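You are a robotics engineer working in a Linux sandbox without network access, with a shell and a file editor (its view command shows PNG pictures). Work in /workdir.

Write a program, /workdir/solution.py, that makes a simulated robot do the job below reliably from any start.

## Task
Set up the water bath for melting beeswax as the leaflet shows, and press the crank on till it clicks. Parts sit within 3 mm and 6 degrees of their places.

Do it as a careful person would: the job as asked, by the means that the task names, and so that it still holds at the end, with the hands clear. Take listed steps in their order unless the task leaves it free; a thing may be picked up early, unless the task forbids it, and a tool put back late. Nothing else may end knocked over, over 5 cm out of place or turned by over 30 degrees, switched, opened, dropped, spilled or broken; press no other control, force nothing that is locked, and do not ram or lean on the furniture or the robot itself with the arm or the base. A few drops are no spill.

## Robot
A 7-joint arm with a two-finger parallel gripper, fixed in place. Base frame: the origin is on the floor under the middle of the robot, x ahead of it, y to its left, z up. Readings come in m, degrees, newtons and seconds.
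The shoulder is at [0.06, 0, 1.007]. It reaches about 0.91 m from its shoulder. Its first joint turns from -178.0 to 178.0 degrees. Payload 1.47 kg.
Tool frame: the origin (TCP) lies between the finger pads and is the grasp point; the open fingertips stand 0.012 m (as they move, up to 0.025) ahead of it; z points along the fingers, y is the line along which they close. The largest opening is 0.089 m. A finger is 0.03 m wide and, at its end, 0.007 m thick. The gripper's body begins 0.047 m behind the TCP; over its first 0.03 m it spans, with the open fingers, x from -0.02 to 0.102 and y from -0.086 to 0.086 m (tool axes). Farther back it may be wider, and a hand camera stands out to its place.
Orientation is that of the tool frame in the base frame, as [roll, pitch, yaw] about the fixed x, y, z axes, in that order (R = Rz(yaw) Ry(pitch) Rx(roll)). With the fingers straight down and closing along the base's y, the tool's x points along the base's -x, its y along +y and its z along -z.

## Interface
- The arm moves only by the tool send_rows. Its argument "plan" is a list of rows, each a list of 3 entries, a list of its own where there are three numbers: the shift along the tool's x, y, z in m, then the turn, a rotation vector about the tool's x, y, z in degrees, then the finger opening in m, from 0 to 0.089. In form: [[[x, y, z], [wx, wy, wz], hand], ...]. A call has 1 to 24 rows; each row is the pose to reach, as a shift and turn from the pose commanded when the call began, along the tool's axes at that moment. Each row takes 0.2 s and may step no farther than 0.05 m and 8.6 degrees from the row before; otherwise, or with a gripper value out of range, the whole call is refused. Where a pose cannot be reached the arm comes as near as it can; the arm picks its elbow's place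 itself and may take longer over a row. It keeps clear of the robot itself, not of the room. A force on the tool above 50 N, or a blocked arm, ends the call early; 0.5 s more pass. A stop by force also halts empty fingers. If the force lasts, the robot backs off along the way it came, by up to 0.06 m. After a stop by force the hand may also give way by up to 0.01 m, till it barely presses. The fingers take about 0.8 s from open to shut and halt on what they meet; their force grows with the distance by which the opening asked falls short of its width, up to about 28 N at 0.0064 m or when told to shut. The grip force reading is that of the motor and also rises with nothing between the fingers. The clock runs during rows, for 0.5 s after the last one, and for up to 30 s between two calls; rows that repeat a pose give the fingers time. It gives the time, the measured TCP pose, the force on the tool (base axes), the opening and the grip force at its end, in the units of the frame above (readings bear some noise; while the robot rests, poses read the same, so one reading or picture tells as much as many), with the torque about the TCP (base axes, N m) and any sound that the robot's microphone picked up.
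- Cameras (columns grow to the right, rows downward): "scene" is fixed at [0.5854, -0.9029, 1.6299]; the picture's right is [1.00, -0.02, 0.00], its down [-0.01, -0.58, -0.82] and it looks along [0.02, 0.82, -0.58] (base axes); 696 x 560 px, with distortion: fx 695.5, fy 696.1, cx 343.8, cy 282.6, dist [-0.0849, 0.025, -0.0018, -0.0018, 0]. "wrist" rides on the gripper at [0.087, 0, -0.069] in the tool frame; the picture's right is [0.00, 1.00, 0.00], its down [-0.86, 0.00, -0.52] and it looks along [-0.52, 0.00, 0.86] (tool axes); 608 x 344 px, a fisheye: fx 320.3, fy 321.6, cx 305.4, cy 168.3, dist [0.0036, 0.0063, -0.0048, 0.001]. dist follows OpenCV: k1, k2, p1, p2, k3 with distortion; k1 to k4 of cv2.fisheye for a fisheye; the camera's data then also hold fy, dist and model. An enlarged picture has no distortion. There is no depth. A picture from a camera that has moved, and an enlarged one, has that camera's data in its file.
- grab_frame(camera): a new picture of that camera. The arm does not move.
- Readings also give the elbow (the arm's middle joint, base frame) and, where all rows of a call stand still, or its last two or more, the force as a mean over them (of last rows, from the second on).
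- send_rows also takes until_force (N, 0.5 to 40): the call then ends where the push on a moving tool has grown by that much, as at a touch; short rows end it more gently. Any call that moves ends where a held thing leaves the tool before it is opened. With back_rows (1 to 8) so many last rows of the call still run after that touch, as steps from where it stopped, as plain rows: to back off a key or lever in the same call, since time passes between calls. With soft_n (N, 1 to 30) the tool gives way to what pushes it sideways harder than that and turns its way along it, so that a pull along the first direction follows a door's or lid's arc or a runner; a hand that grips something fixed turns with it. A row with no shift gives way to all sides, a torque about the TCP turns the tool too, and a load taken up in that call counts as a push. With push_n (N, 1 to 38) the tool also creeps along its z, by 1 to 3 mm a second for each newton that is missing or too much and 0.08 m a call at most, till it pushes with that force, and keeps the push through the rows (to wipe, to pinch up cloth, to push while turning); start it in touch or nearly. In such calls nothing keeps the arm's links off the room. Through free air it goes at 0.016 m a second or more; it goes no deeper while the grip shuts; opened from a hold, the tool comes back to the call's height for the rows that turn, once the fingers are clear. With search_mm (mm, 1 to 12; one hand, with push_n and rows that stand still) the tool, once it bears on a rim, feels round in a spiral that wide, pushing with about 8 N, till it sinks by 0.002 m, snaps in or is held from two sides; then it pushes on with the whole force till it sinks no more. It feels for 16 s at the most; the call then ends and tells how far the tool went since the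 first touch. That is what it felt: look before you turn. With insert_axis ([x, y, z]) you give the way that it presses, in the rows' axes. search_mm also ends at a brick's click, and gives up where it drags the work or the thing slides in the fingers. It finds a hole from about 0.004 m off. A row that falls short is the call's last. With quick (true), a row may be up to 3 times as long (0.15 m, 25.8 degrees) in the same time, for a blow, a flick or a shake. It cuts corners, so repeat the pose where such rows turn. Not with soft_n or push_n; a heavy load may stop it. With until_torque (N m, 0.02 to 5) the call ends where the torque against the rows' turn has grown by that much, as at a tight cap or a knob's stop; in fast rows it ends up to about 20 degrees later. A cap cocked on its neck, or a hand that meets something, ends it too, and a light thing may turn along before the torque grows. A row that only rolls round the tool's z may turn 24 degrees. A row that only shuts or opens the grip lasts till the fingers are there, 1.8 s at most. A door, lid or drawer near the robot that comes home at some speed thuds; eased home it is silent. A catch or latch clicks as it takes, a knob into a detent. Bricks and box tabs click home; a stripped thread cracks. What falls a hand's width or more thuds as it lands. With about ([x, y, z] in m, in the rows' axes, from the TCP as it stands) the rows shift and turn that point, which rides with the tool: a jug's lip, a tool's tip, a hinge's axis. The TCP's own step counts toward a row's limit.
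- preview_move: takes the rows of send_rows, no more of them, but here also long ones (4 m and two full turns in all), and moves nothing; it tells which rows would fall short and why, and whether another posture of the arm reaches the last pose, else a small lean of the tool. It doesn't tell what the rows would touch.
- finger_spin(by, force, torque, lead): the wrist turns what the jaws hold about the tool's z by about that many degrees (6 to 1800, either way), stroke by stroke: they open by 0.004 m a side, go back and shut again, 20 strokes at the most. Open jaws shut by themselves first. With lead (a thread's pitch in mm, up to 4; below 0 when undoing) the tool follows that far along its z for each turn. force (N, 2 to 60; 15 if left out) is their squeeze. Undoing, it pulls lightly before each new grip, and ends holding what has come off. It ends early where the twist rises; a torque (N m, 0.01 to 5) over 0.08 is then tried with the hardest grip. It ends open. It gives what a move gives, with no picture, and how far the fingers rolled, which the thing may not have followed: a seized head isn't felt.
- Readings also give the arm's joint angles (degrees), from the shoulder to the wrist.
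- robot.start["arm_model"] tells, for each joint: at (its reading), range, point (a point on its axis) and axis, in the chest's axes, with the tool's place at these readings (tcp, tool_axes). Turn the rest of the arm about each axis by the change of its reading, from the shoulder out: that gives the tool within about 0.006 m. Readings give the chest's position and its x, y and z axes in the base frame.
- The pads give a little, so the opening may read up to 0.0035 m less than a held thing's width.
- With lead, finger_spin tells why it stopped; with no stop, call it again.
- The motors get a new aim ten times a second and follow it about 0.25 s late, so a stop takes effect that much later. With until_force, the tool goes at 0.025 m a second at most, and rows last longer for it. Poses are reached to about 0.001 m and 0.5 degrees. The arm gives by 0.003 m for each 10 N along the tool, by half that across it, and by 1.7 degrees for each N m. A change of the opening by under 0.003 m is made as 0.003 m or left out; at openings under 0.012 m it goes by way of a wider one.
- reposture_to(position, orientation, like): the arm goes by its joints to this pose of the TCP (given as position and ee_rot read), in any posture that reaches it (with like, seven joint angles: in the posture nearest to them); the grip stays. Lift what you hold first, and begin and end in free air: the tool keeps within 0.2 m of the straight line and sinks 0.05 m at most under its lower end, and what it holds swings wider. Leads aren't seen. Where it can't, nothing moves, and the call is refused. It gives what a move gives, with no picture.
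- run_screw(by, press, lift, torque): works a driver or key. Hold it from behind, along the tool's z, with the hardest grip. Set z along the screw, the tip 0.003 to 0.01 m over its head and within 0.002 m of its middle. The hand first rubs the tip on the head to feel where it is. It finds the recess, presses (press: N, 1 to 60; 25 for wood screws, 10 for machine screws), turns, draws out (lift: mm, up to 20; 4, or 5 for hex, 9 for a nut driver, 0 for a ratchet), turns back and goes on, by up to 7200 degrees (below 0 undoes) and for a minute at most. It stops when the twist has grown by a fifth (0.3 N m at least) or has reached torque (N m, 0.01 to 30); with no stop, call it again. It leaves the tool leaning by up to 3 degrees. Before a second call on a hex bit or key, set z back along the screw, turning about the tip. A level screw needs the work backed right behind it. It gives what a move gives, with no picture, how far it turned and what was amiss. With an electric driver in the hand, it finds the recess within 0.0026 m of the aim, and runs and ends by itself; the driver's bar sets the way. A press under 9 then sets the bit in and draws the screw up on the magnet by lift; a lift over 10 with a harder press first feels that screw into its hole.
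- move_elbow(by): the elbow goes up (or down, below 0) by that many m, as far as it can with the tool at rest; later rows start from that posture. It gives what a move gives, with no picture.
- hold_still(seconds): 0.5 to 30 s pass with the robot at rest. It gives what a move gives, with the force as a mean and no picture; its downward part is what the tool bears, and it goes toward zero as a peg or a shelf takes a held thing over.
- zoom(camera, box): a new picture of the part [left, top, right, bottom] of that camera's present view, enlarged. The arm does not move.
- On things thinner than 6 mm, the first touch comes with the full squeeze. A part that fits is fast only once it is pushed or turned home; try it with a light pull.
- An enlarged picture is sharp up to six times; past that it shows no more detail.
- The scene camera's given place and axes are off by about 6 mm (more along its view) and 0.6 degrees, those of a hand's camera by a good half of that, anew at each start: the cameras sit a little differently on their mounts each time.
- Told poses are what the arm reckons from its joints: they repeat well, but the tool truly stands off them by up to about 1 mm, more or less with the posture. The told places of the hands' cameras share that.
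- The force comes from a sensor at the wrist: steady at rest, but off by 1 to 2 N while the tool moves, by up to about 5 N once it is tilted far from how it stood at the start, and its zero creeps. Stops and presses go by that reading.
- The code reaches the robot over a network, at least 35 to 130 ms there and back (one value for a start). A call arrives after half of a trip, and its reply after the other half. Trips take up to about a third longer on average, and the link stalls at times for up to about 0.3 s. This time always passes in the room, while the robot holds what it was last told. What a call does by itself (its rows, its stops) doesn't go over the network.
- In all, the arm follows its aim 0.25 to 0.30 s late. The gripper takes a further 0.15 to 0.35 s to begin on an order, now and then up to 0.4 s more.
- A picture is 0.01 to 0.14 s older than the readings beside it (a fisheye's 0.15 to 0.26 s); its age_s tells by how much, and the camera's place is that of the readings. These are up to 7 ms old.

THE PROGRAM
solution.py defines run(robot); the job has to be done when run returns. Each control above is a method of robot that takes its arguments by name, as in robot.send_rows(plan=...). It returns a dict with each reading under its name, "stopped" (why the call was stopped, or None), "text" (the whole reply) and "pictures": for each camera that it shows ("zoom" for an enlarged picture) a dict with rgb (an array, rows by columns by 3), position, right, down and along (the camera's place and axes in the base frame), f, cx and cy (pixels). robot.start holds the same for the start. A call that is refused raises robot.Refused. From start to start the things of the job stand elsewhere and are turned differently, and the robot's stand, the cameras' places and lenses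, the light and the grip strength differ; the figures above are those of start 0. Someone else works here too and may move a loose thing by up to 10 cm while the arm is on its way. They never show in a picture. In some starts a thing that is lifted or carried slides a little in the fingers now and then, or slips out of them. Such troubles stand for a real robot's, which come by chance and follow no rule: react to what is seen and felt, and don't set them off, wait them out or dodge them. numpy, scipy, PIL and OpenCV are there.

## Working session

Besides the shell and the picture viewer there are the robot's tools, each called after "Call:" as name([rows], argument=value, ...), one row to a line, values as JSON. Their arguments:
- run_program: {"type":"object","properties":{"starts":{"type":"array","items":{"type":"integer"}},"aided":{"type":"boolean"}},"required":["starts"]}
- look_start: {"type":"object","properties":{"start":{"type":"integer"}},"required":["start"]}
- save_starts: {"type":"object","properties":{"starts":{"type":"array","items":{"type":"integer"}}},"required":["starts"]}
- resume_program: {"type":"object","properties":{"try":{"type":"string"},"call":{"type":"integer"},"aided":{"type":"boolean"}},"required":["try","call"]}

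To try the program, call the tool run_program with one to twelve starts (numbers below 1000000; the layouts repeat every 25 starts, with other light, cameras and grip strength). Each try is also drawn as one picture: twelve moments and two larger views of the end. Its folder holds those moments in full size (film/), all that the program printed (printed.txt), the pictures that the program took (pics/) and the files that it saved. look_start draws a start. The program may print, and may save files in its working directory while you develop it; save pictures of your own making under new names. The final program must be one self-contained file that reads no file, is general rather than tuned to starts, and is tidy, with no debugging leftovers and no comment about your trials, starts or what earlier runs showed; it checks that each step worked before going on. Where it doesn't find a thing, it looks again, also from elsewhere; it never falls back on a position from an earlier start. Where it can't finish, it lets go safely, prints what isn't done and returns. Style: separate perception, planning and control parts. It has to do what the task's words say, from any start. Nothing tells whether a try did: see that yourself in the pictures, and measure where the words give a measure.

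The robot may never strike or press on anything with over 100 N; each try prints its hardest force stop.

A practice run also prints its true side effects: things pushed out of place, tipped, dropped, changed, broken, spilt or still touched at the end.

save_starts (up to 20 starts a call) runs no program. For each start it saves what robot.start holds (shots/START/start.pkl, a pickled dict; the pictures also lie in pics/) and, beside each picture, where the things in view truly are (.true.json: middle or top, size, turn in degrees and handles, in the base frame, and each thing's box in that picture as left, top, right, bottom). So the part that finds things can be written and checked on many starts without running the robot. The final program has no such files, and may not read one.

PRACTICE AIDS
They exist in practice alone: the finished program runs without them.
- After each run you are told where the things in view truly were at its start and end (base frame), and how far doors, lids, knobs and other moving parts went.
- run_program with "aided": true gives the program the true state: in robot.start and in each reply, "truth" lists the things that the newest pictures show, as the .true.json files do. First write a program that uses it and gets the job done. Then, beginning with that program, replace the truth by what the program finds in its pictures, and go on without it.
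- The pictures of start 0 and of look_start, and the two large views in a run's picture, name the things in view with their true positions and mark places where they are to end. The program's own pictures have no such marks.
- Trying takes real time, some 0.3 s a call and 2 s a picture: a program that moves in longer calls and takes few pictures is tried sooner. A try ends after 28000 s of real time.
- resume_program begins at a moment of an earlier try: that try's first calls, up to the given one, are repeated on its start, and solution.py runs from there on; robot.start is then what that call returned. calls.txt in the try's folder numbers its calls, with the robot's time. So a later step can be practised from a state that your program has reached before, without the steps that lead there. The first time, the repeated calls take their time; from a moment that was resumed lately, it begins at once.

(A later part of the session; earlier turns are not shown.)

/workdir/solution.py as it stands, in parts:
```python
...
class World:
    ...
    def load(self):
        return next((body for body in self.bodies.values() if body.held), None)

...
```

Call:
run_program(starts=[615,616,617,620,621,622,624])

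```text
start 615: the program ran to its end; ended at 722 s after 480 calls; force stops 0; side effects: none; picture: runs/036_start615/film.png
truly, at the start (base frame, m): warmer stand middle [0.693, 0.269, 0.778], turned -117.0 degrees; unlit tea light middle [0.52, 0.188, 0.758], turned -46.0 degrees; oblong water pan middle [0.574, 0.405, 0.778], turned 42.0 degrees; red pan cover middle [0.863, 0.137, 0.766], turned -39.0 degrees; melting beaker middle [0.394, 0.383, 0.793], turned -123.0 degrees; stirring paddle middle [0.453, 0.273, 0.806], turned -120.0 degrees; beaker lid middle [0.556, 0.077, 0.758], turned 33.0 degrees; dial thermometer middle [0.751, -0.012, 0.768], turned 82.0 degrees; stirring crank middle [0.69, 0.079, 0.76], turned -128.0 degrees
truly, at the end (base frame, m): warmer stand middle [0.693, 0.269, 0.778], turned -117.0 degrees; oblong water pan middle [0.692, 0.27, 0.824], turned 63.0 degrees; red pan cover middle [0.693, 0.269, 0.861], turned -117.0 degrees; melting beaker middle [0.693, 0.27, 0.847], turned -157.0 degrees; stirring paddle middle [0.692, 0.271, 0.865], turned -27.0 degrees; beaker lid middle [0.692, 0.27, 0.891], turned 41.0 degrees; dial thermometer middle [0.666, 0.218, 0.856], turned -138.0 degrees; stirring crank middle [0.684, 0.254, 0.924], turned -118.0 degrees; beige prep board middle [0.644, 0.21, 0.745], turned -46.0 degrees; water bath leaflet middle [0.856, 0.418, 0.873], turned -45.0 degrees; thermometer holder middle [0.749, -0.05, 0.778], turned -46.0 degrees

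start 616: the program ran to its end; ended at 743 s after 463 calls; force stops 0; side effects: none; picture: runs/036_start616/film.png
truly, at the start (base frame, m): warmer stand middle [0.688, 0.177, 0.778], turned -46.0 degrees; unlit tea light middle [0.527, 0.12, 0.758], turned -46.0 degrees; oblong water pan middle [0.542, 0.338, 0.778], turned -123.0 degrees; red pan cover middle [0.847, 0.011, 0.766], turned -145.0 degrees; melting beaker middle [0.355, 0.255, 0.793], turned 69.0 degrees; stirring paddle middle [0.484, 0.209, 0.806], turned 29.0 degrees; beaker lid middle [0.568, 0.012, 0.758], turned -20.0 degrees; dial thermometer middle [0.83, -0.092, 0.788], turned -117.0 degrees; stirring crank middle [0.681, 0.042, 0.76], turned 154.0 degrees; thermometer holder middle [0.756, -0.118, 0.778], turned -46.0 degrees; beige prep board middle [0.652, 0.142, 0.745], turned -46.0 degrees
truly, at the end (base frame, m): warmer stand middle [0.688, 0.177, 0.778], turned -46.0 degrees; oblong water pan middle [0.688, 0.177, 0.824], turned 134.0 degrees; red pan cover middle [0.687, 0.177, 0.861], turned 134.0 degrees; melting beaker middle [0.688, 0.177, 0.847], turned 25.0 degrees; stirring paddle middle [0.688, 0.177, 0.865], turned 133.0 degrees; beaker lid middle [0.688, 0.177, 0.891], turned -1.0 degrees; dial thermometer middle [0.649, 0.218, 0.856], turned 84.0 degrees; stirring crank middle [0.675, 0.19, 0.924], turned 134.0 degrees; beige prep board middle [0.652, 0.142, 0.745], turned -46.0 degrees; thermometer holder middle [0.756, -0.118, 0.778], turned -46.0 degrees; water bath leaflet middle [0.856, 0.347, 0.873], turned -45.0 degrees

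start 617: the program ran to its end; ended at 492 s after 341 calls; force stops 0; side effects: none; picture: runs/036_start617/film.png
truly, at the start (base frame, m): warmer stand middle [0.718, 0.163, 0.778], turned 93.0 degrees; unlit tea light middle [0.528, 0.117, 0.758], turned -45.0 degrees; oblong water pan middle [0.542, 0.315, 0.778], turned 45.0 degrees; red pan cover middle [0.861, 0.015, 0.766], turned -171.0 degrees; melting beaker middle [0.42, 0.33, 0.793], turned 48.0 degrees; stirring paddle middle [0.418, 0.237, 0.806], turned 134.0 degrees; beaker lid middle [0.558, 0.002, 0.757], turned 32.0 degrees; dial thermometer middle [0.731, -0.093, 0.768], turned -46.0 degrees; stirring crank middle [0.511, 0.044, 0.754], turned 46.0 degrees; beige prep board middle [0.651, 0.142, 0.745], turned -45.0 degrees
truly, at the end (base frame, m): warmer stand middle [0.718, 0.163, 0.778], turned 94.0 degrees; oblong water pan middle [0.719, 0.162, 0.824], turned 94.0 degrees; red pan cover middle [0.719, 0.161, 0.861], turned -86.0 degrees; melting beaker middle [0.719, 0.162, 0.847], turned 49.0 degrees; stirring paddle middle [0.719, 0.163, 0.865], turned -177.0 degrees; beaker lid middle [0.719, 0.162, 0.891], turned -173.0 degrees; dial thermometer middle [0.722, 0.106, 0.856], turned -157.0 degrees; stirring crank middle [0.72, 0.145, 0.924], turned -86.0 degrees; beige prep board middle [0.651, 0.142, 0.745], turned -45.0 degrees; thermometer holder middle [0.761, -0.116, 0.778], turned -45.0 degrees; water bath leaflet middle [0.856, 0.347, 0.873], turned -45.0 degrees

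start 620: the program ran to its end; ended at 485 s after 337 calls; force stops 0; side effects: none; picture: runs/036_start620/film.png
truly, at the start (base frame, m): warmer stand middle [0.424, 0.565, 0.778], turned -66.0 degrees; unlit tea light middle [0.325, 0.395, 0.758], turned -1.0 degrees; oblong water pan middle [0.198, 0.62, 0.778], turned -173.0 degrees; red pan cover middle [0.607, 0.563, 0.766], turned -106.0 degrees; melting beaker middle [0.086, 0.509, 0.793], turned -110.0 degrees; stirring paddle middle [0.283, 0.48, 0.806], turned 107.0 degrees; beaker lid middle [0.394, 0.368, 0.758], turned 76.0 degrees; dial thermometer middle [0.569, 0.415, 0.768], turned -142.0 degrees; stirring crank middle [0.327, 0.331, 0.754], turned 126.0 degrees
truly, at the end (base frame, m): warmer stand middle [0.424, 0.565, 0.778], turned -66.0 degrees; oblong water pan middle [0.425, 0.565, 0.824], turned -66.0 degrees; red pan cover middle [0.424, 0.565, 0.861], turned -66.0 degrees; melting beaker middle [0.424, 0.565, 0.847], turned -128.0 degrees; stirring paddle middle [0.424, 0.565, 0.865], turned -156.0 degrees; beaker lid middle [0.424, 0.565, 0.891], turned 105.0 degrees; dial thermometer middle [0.447, 0.514, 0.856], turned -152.0 degrees; stirring crank middle [0.431, 0.548, 0.924], turned -66.0 degrees; beige prep board middle [0.396, 0.5, 0.745], turned -1.0 degrees; thermometer holder middle [0.655, 0.392, 0.778], turned -1.0 degrees; water bath leaflet middle [0.41, 0.801, 0.873], turned 0.0 degrees

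start 621: the program ran to its end; ended at 624 s after 414 calls; force stops 0; side effects: none; picture: runs/036_start621/film.png
truly, at the start (base frame, m): warmer stand middle [0.62, 0.083, 0.778], turned -80.0 degrees; unlit tea light middle [0.534, 0.241, 0.758], turned 18.0 degrees; oblong water pan middle [0.65, 0.288, 0.778], turned 88.0 degrees; red pan cover middle [0.691, -0.19, 0.766], turned -13.0 degrees; melting beaker middle [0.495, 0.47, 0.767], turned -7.0 degrees; stirring paddle middle [0.503, 0.311, 0.806], turned -52.0 degrees; beaker lid middle [0.452, 0.025, 0.758], turned -72.0 degrees; dial thermometer middle [0.547, -0.141, 0.768], turned 112.0 degrees; stirring crank middle [0.731, 0.093, 0.76], turned -125.0 degrees; thermometer holder middle [0.505, -0.187, 0.778], turned -90.0 degrees
truly, at the end (base frame, m): warmer stand middle [0.62, 0.083, 0.778], turned -80.0 degrees; oblong water pan middle [0.621, 0.083, 0.824], turned -81.0 degrees; red pan cover middle [0.621, 0.083, 0.861], turned 99.0 degrees; melting beaker middle [0.621, 0.083, 0.847], turned -110.0 degrees; stirring paddle middle [0.621, 0.082, 0.865], turned -171.0 degrees; beaker lid middle [0.621, 0.082, 0.891], turned -60.0 degrees; dial thermometer middle [0.611, 0.139, 0.856], turned 7.0 degrees; stirring crank middle [0.618, 0.1, 0.924], turned 99.0 degrees; beige prep board middle [0.61, 0.073, 0.745], turned -90.0 degrees; thermometer holder middle [0.505, -0.187, 0.778], turned -90.0 degrees; water bath leaflet middle [0.901, 0.09, 0.873], turned -90.0 degrees

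start 622: the program ran to its end; ended at 529 s after 349 calls; force stops 0; side effects: none; picture: runs/036_start622/film.png
truly, at the start (base frame, m): warmer stand middle [0.678, 0.269, 0.778], turned -134.0 degrees; unlit tea light middle [0.528, 0.259, 0.758], turned -45.0 degrees; oblong water pan middle [0.518, 0.451, 0.778], turned 155.0 degrees; red pan cover middle [0.884, 0.174, 0.766], turned -50.0 degrees; melting beaker middle [0.359, 0.427, 0.793], turned -69.0 degrees; stirring paddle middle [0.445, 0.322, 0.806], turned -114.0 degrees; beaker lid middle [0.585, 0.161, 0.758], turned 164.0 degrees; dial thermometer middle [0.736, -0.045, 0.755], turned 156.0 degrees; stirring crank middle [0.69, 0.106, 0.76], turned -137.0 degrees; beige prep board middle [0.651, 0.284, 0.745], turned -45.0 degrees; thermometer holder middle [0.761, 0.025, 0.778], turned -45.0 degrees
truly, at the end (base frame, m): warmer stand middle [0.678, 0.269, 0.778], turned -134.0 degrees; oblong water pan middle [0.678, 0.269, 0.824], turned 46.0 degrees; red pan cover middle [0.678, 0.269, 0.861], turned -134.0 degrees; melting beaker middle [0.679, 0.268, 0.847], turned -105.0 degrees; stirring paddle middle [0.679, 0.269, 0.865], turned -41.0 degrees; beaker lid middle [0.679, 0.269, 0.891], turned 26.0 degrees; dial thermometer middle [0.639, 0.228, 0.856], turned -171.0 degrees; stirring crank middle [0.666, 0.256, 0.924], turned -134.0 degrees; beige prep board middle [0.651, 0.284, 0.745], turned -45.0 degrees; thermometer holder middle [0.761, 0.025, 0.778], turned -45.0 degrees; water bath leaflet middle [0.856, 0.489, 0.873], turned -45.0 degrees

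start 624: the program ran to its end; ended at 766 s after 497 calls; force stops 0; side effects: none; picture: runs/036_start624/film.png
truly, at the start (base frame, m): warmer stand middle [0.58, -0.391, 0.778], turned 16.0 degrees; unlit tea light middle [0.401, -0.316, 0.758], turned -124.0 degrees; oblong water pan middle [0.584, -0.183, 0.778], turned 151.0 degrees; red pan cover middle [0.576, -0.603, 0.766], turned 0.0 degrees; melting beaker middle [0.435, -0.12, 0.793], turned -103.0 degrees; stirring paddle middle [0.406, -0.255, 0.806], turned -90.0 degrees; beaker lid middle [0.364, -0.409, 0.758], turned -67.0 degrees; dial thermometer middle [0.357, -0.741, 0.773], turned -29.0 degrees; stirring crank middle [0.387, -0.568, 0.76], turned 11.0 degrees; beige prep board middle [0.511, -0.41, 0.745], turned -90.0 degrees
truly, at the end (base frame, m): warmer stand middle [0.58, -0.391, 0.778], turned 16.0 degrees; oblong water pan middle [0.58, -0.391, 0.824], turned -164.0 degrees; red pan cover middle [0.579, -0.391, 0.861], turned -164.0 degrees; melting beaker middle [0.58, -0.391, 0.847], turned -112.0 degrees; stirring paddle middle [0.58, -0.391, 0.865], turned 16.0 degrees; beaker lid middle [0.58, -0.391, 0.891], turned -64.0 degrees; dial thermometer middle [0.525, -0.407, 0.856], turned 5.0 degrees; stirring crank middle [0.562, -0.396, 0.924], turned -165.0 degrees; beige prep board middle [0.511, -0.41, 0.745], turned -90.0 degrees; water bath leaflet middle [0.801, -0.41, 0.873], turned -90.0 degrees; thermometer holder middle [0.406, -0.67, 0.778], turned -90.0 degrees
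```

```bash
cd /workdir && python3 - <<'E'
import numpy as np
D={600:[(688,211,-91),(688,212,-90),(688,212,90),(689,212,0),(689,213,180),(689,213,0),(689,269,0),(689,231,89)],
602:[(668,-353,-7),(669,-353,-7),(668,-353,173),(669,-353,0),(669,-354,84),(670,-353,0),(612,-346,0),(651,-352,174)],
604:[(539,-437,-107),(540,-437,73),(540,-436,72),(540,-437,0),(539,-437,-18),(539,-437,0),(558,-383,0),(544,-420,72)],
605:[(502,-321,-163),(502,-322,-163),(501,-322,-163),(502,-322,0),(502,-320,17),(502,-321,0),(446,-338,0),(484,-325,-164)],
607:[(543,-334,88),(543,-333,-92),(543,-333,88),(543,-333,0),(543,-334,88),(543,-334,0),(545,-277,0),(544,-316,88)],
610:[(682,262,-144),(682,262,36),(681,261,-144),(681,261,0),(682,262,126),(682,261,0),(635,228,0),(667,251,-144)],
611:[(373,535,17),(373,535,-163),(372,536,-163),(372,535,0),(374,535,-162),(373,535,0),(318,519,0),(356,530,-163)],
614:[(584,-412,0),(584,-412,-180),(584,-412,179),(584,-412,0),(585,-412,0),(585,-412,0),(528,-412,0),(567,-412,-180)],
615:[(693,269,-117),(692,270,63),(693,269,-117),(693,270,0),(692,271,-27),(692,270,0),(666,218,0),(684,254,-118)],
616:[(688,177,-46),(688,177,134),(687,177,134),(688,177,0),(688,177,133),(688,177,0),(649,218,0),(675,190,134)],
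617:[(718,163,94),(719,162,94),(719,161,-86),(719,162,0),(719,163,-177),(719,162,0),(722,106,0),(720,145,-86)],
620:[(424,565,-66),(425,565,-66),(424,565,-66),(424,565,0),(424,565,-156),(424,565,0),(447,514,0),(431,548,-66)],
621:[(620,83,-80),(621,83,-81),(621,83,99),(621,83,0),(621,82,-171),(621,82,0),(611,139,0),(618,100,99)],
622:[(678,269,-134),(678,269,46),(678,269,-134),(679,268,0),(679,269,-41),(679,269,0),(639,228,0),(666,256,-134)],
624:[(580,-391,16),(580,-391,-164),(579,-391,-164),(580,-391,0),(580,-391,16),(580,-391,0),(525,-407,0),(562,-396,-165)]}
w=lambda a,p:abs((a+p/2)%p-p/2)
for s,d in D.items():
    d=np.array(d,float); st=d[0]; a=np.radians(st[2]+(180 if w(d[2,2]-st[2],360)>90 else 0)); u=np.array([np.cos(a),np.sin(a)])
    off=[np.linalg.norm(p[:2]-st[:2]-r*u) for p,r in zip(d[1:],(0,0,0,0,0,57,18))]
    print(s,'max %.1f mm'%max(off),'turn',max(w(d[1,2]-st[2],180),w(d[2,2]-st[2],180),w(d[4,2]-st[2],90),w(d[7,2]-d[2,2],360)))
import cv2,glob,json
lights=[];rows=[]
for s,dd in D.items():
    d=glob.glob(f'runs/03[56]_start{s}')[0]; xy=np.array(dd[0][:2])/1000
    calls=[l.split() for l in open(d+'/calls.txt') if l[0].isdigit()]
    fs=sorted(glob.glob(d+'/pics/*_zoom.png'),key=lambda f:int(f.split('/')[-1].split('_')[0]))
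    F=dict(zip([int(c[0]) for c in calls if c[-1]=='zoom'],fs)); hit=[]
    for f in fs:
        j=json.load(open(f[:-3]+'json')); v=np.array([*xy,0.765])-j['position']; r=np.linalg.norm(v)
        if r<0.2 and v@j['along']/r>0.97: hit.append(f)
    lab=lambda f,t,z:cv2.putText(cv2.resize(cv2.imread(f),z,interpolation=cv2.INTER_AREA),t,(3,16),0,0.5,(0,0,255),2)
    lights.append(lab(hit[1],str(s),(200,200)))
    print(s,'printed:',repr(open(d+'/printed.txt').read()),end=' ')
    for i in range(1,len(calls)):
        if calls[i][-1]=='hold_still' and 1.45<float(calls[i][1])-float(calls[i-1][1]):
            n=int(calls[i][0]); print('search at',n,[c[-1][:4] for c in calls[i-3:i]],end=' ')
            ks=[k for k in F if k<n][-4:]+[k for k in F if k>n][:2]
            rows.append(np.hstack([lab(F[k],f'{s} #{k}',(200,170)) for k in ks]))
    print()
cv2.imwrite('pics/a.png',np.vstack([np.hstack(lights[i:i+5]) for i in (0,5,10)]))
cv2.imwrite('pics/b.png',np.vstack(rows[:7]))
if rows[7:]: cv2.imwrite('pics/c.png',np.vstack(rows[7:]))
print(len(rows))
E
md5sum solution.py runs/03[356]_start*/solution.py | awk '{print $1}' | sort | uniq -c
```

```text
600 max 2.2 mm turn 1.0
602 max 2.0 mm turn 1.0
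604 max 2.4 mm turn 1.0
605 max 1.5 mm turn 1.0
607 max 1.0 mm turn 0.0
610 max 1.4 mm turn 0.0
611 max 1.4 mm turn 1.0
614 max 1.0 mm turn 1.0
615 max 2.2 mm turn 1.0
616 max 1.0 mm turn 1.0
617 max 2.2 mm turn 1.0
620 max 1.1 mm turn 0.0
621 max 1.4 mm turn 1.0
622 max 1.4 mm turn 3.0
624 max 1.0 mm turn 1.0
600 printed: '' search at 70 ['zoom', 'zoom', 'zoom'] search at 243 ['hold', 'zoom', 'zoom'] 
602 printed: '' search at 229 ['hold', 'zoom', 'zoom'] 
604 printed: '' 
605 printed: '' 
607 printed: '' search at 225 ['hold', 'zoom', 'zoom'] 
610 printed: '' search at 117 ['zoom', 'zoom', 'send'] search at 130 ['zoom', 'zoom', 'zoom'] search at 256 ['hold', 'zoom', 'zoom'] 
611 printed: '' search at 305 ['hold', 'zoom', 'zoom'] search at 308 ['hold', 'zoom', 'zoom'] 
614 printed: '' search at 232 ['hold', 'zoom', 'zoom'] search at 289 ['zoom', 'zoom', 'send'] 
615 printed: '' search at 86 ['zoom', 'zoom', 'send'] search at 352 ['zoom', 'zoom', 'send'] search at 378 ['hold', 'zoom', 'zoom'] search at 388 ['hold', 'zoom', 'zoom'] 
616 printed: '' search at 189 ['zoom', 'zoom', 'zoom'] 
617 printed: '' search at 107 ['hold', 'zoom', 'zoom'] search at 110 ['hold', 'zoom', 'zoom'] search at 247 ['hold', 'zoom', 'zoom'] 
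620 printed: '' search at 75 ['zoom', 'zoom', 'zoom'] 
621 printed: '' search at 186 ['hold', 'zoom', 'zoom'] search at 189 ['hold', 'zoom', 'zoom'] 
622 printed: '' 
624 printed: '' search at 120 ['hold', 'zoom', 'zoom'] search at 335 ['hold', 'zoom', 'zoom'] search at 406 ['zoom', 'zoom', 'zoom'] 
25
     26 fbcefd6ff507440edc3afeabaa224691
```

View /workdir/pics/a.png

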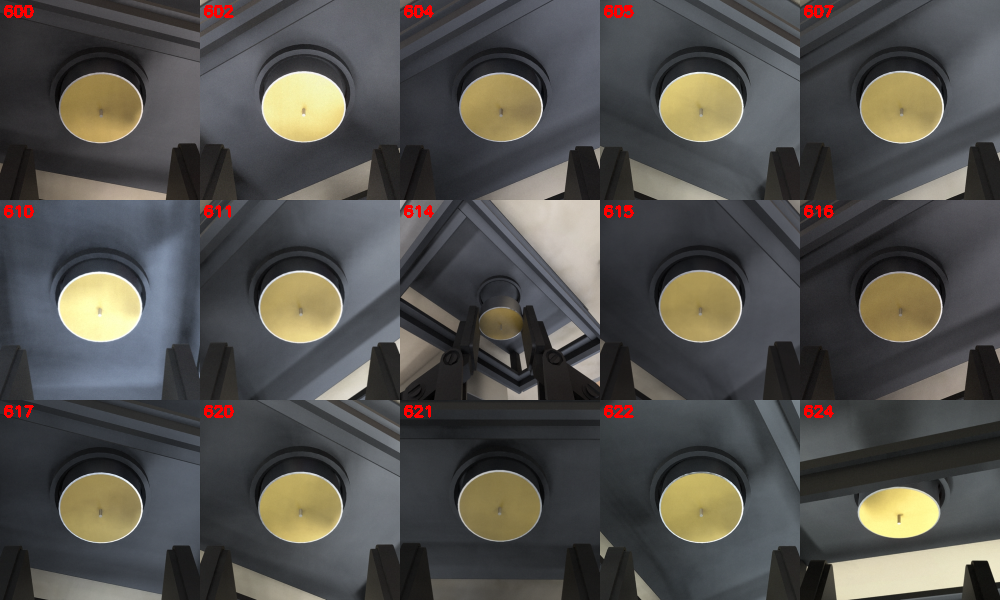

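View /workdir/pics/b.png

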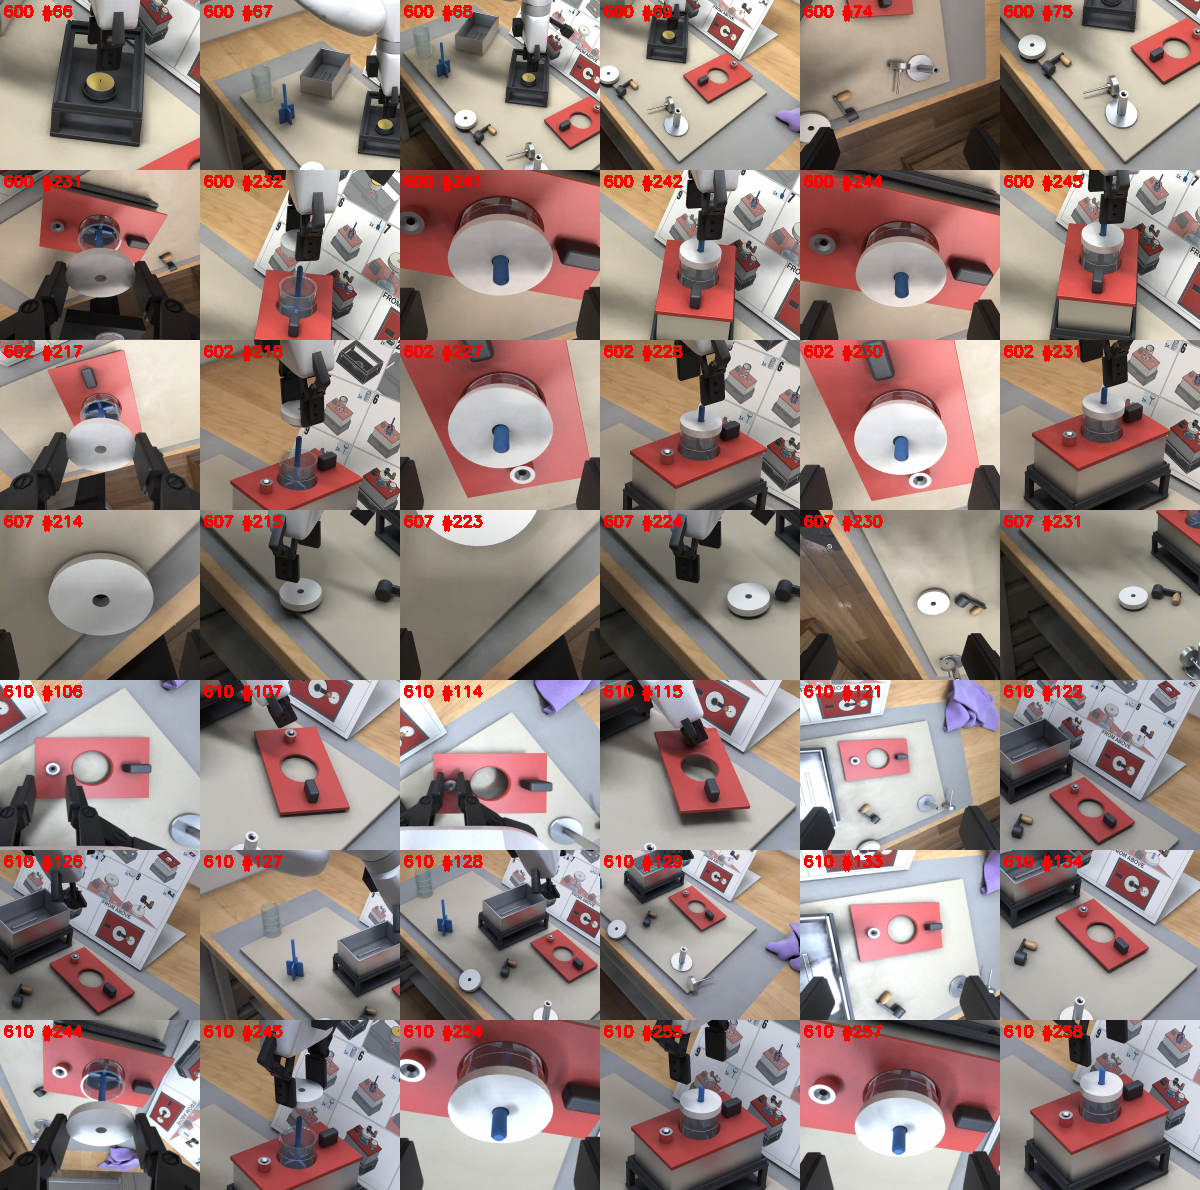

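```bash
cd /workdir && python3 - <<'E'
import cv2,glob,json,numpy as np
def FF(s):
    d=glob.glob(f'runs/03[56]_start{s}')[0]
    calls=[l.split() for l in open(d+'/calls.txt') if l[0].isdigit()]
    fs=sorted(glob.glob(d+'/pics/*_zoom.png'),key=lambda f:int(f.split('/')[-1].split('_')[0]))
    return dict(zip([int(c[0]) for c in calls if c[-1]=='zoom'],fs))
lab=lambda f,t,z:cv2.putText(cv2.resize(cv2.imread(f),z,interpolation=cv2.INTER_AREA),t,(3,16),0,0.5,(0,0,255),2)
def sheet(ev,out):
    rows=[]
    for s,n in ev:
        F=FF(s); ks=[k for k in F if k<n][-4:]+[k for k in F if k>n][:3]
        rows.append(np.hstack([lab(F[k],f'{s} #{k}',(190,160)) for k in ks]))
    cv2.imwrite(out,np.vstack(rows))
sheet([(614,68),(611,308),(614,289),(615,86),(615,352),(615,378),(615,388)],'pics/a.png')
sheet([(616,189),(617,110),(620,75),(621,189),(624,120),(624,335),(624,406)],'pics/b.png')
E
```

```text
(no output)
```

View /workdir/pics/a.png

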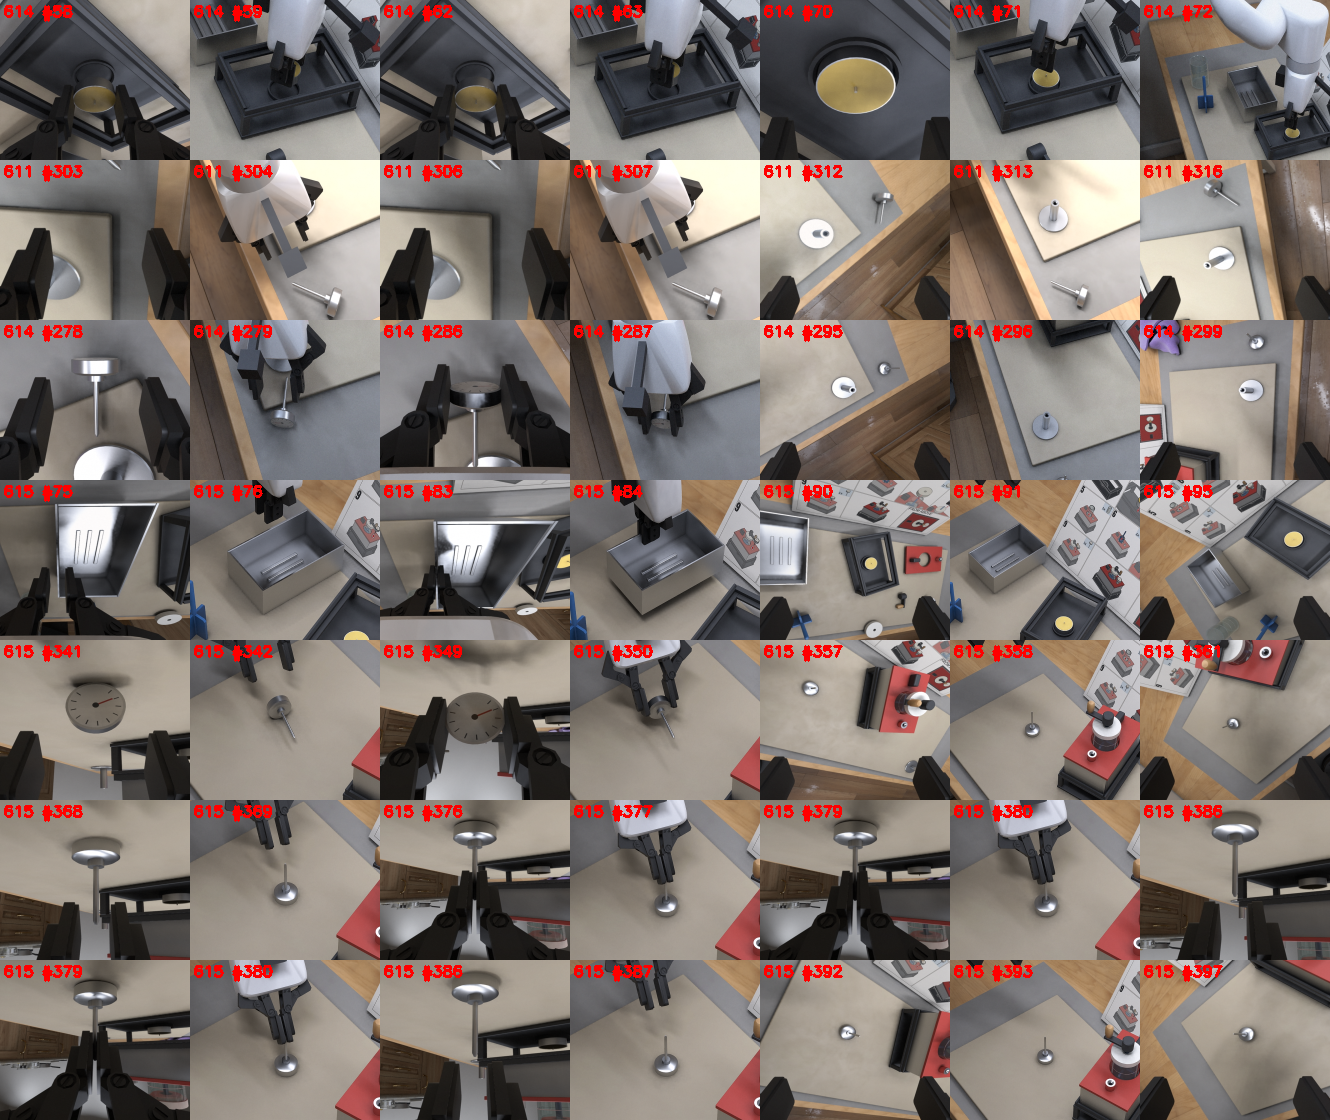

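View /workdir/pics/b.png

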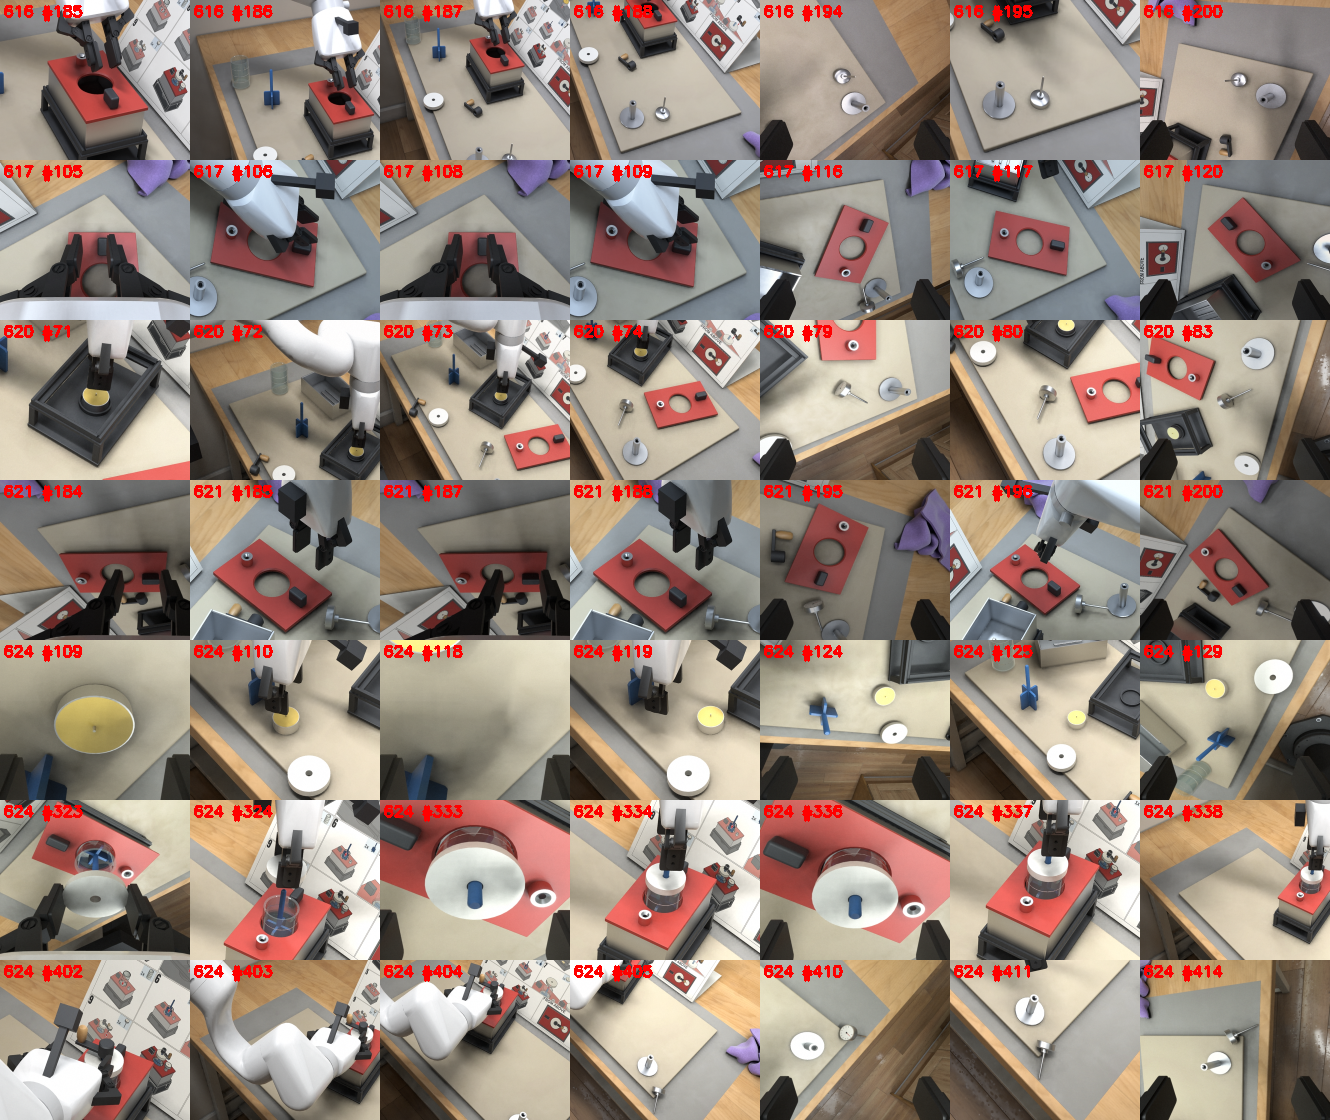

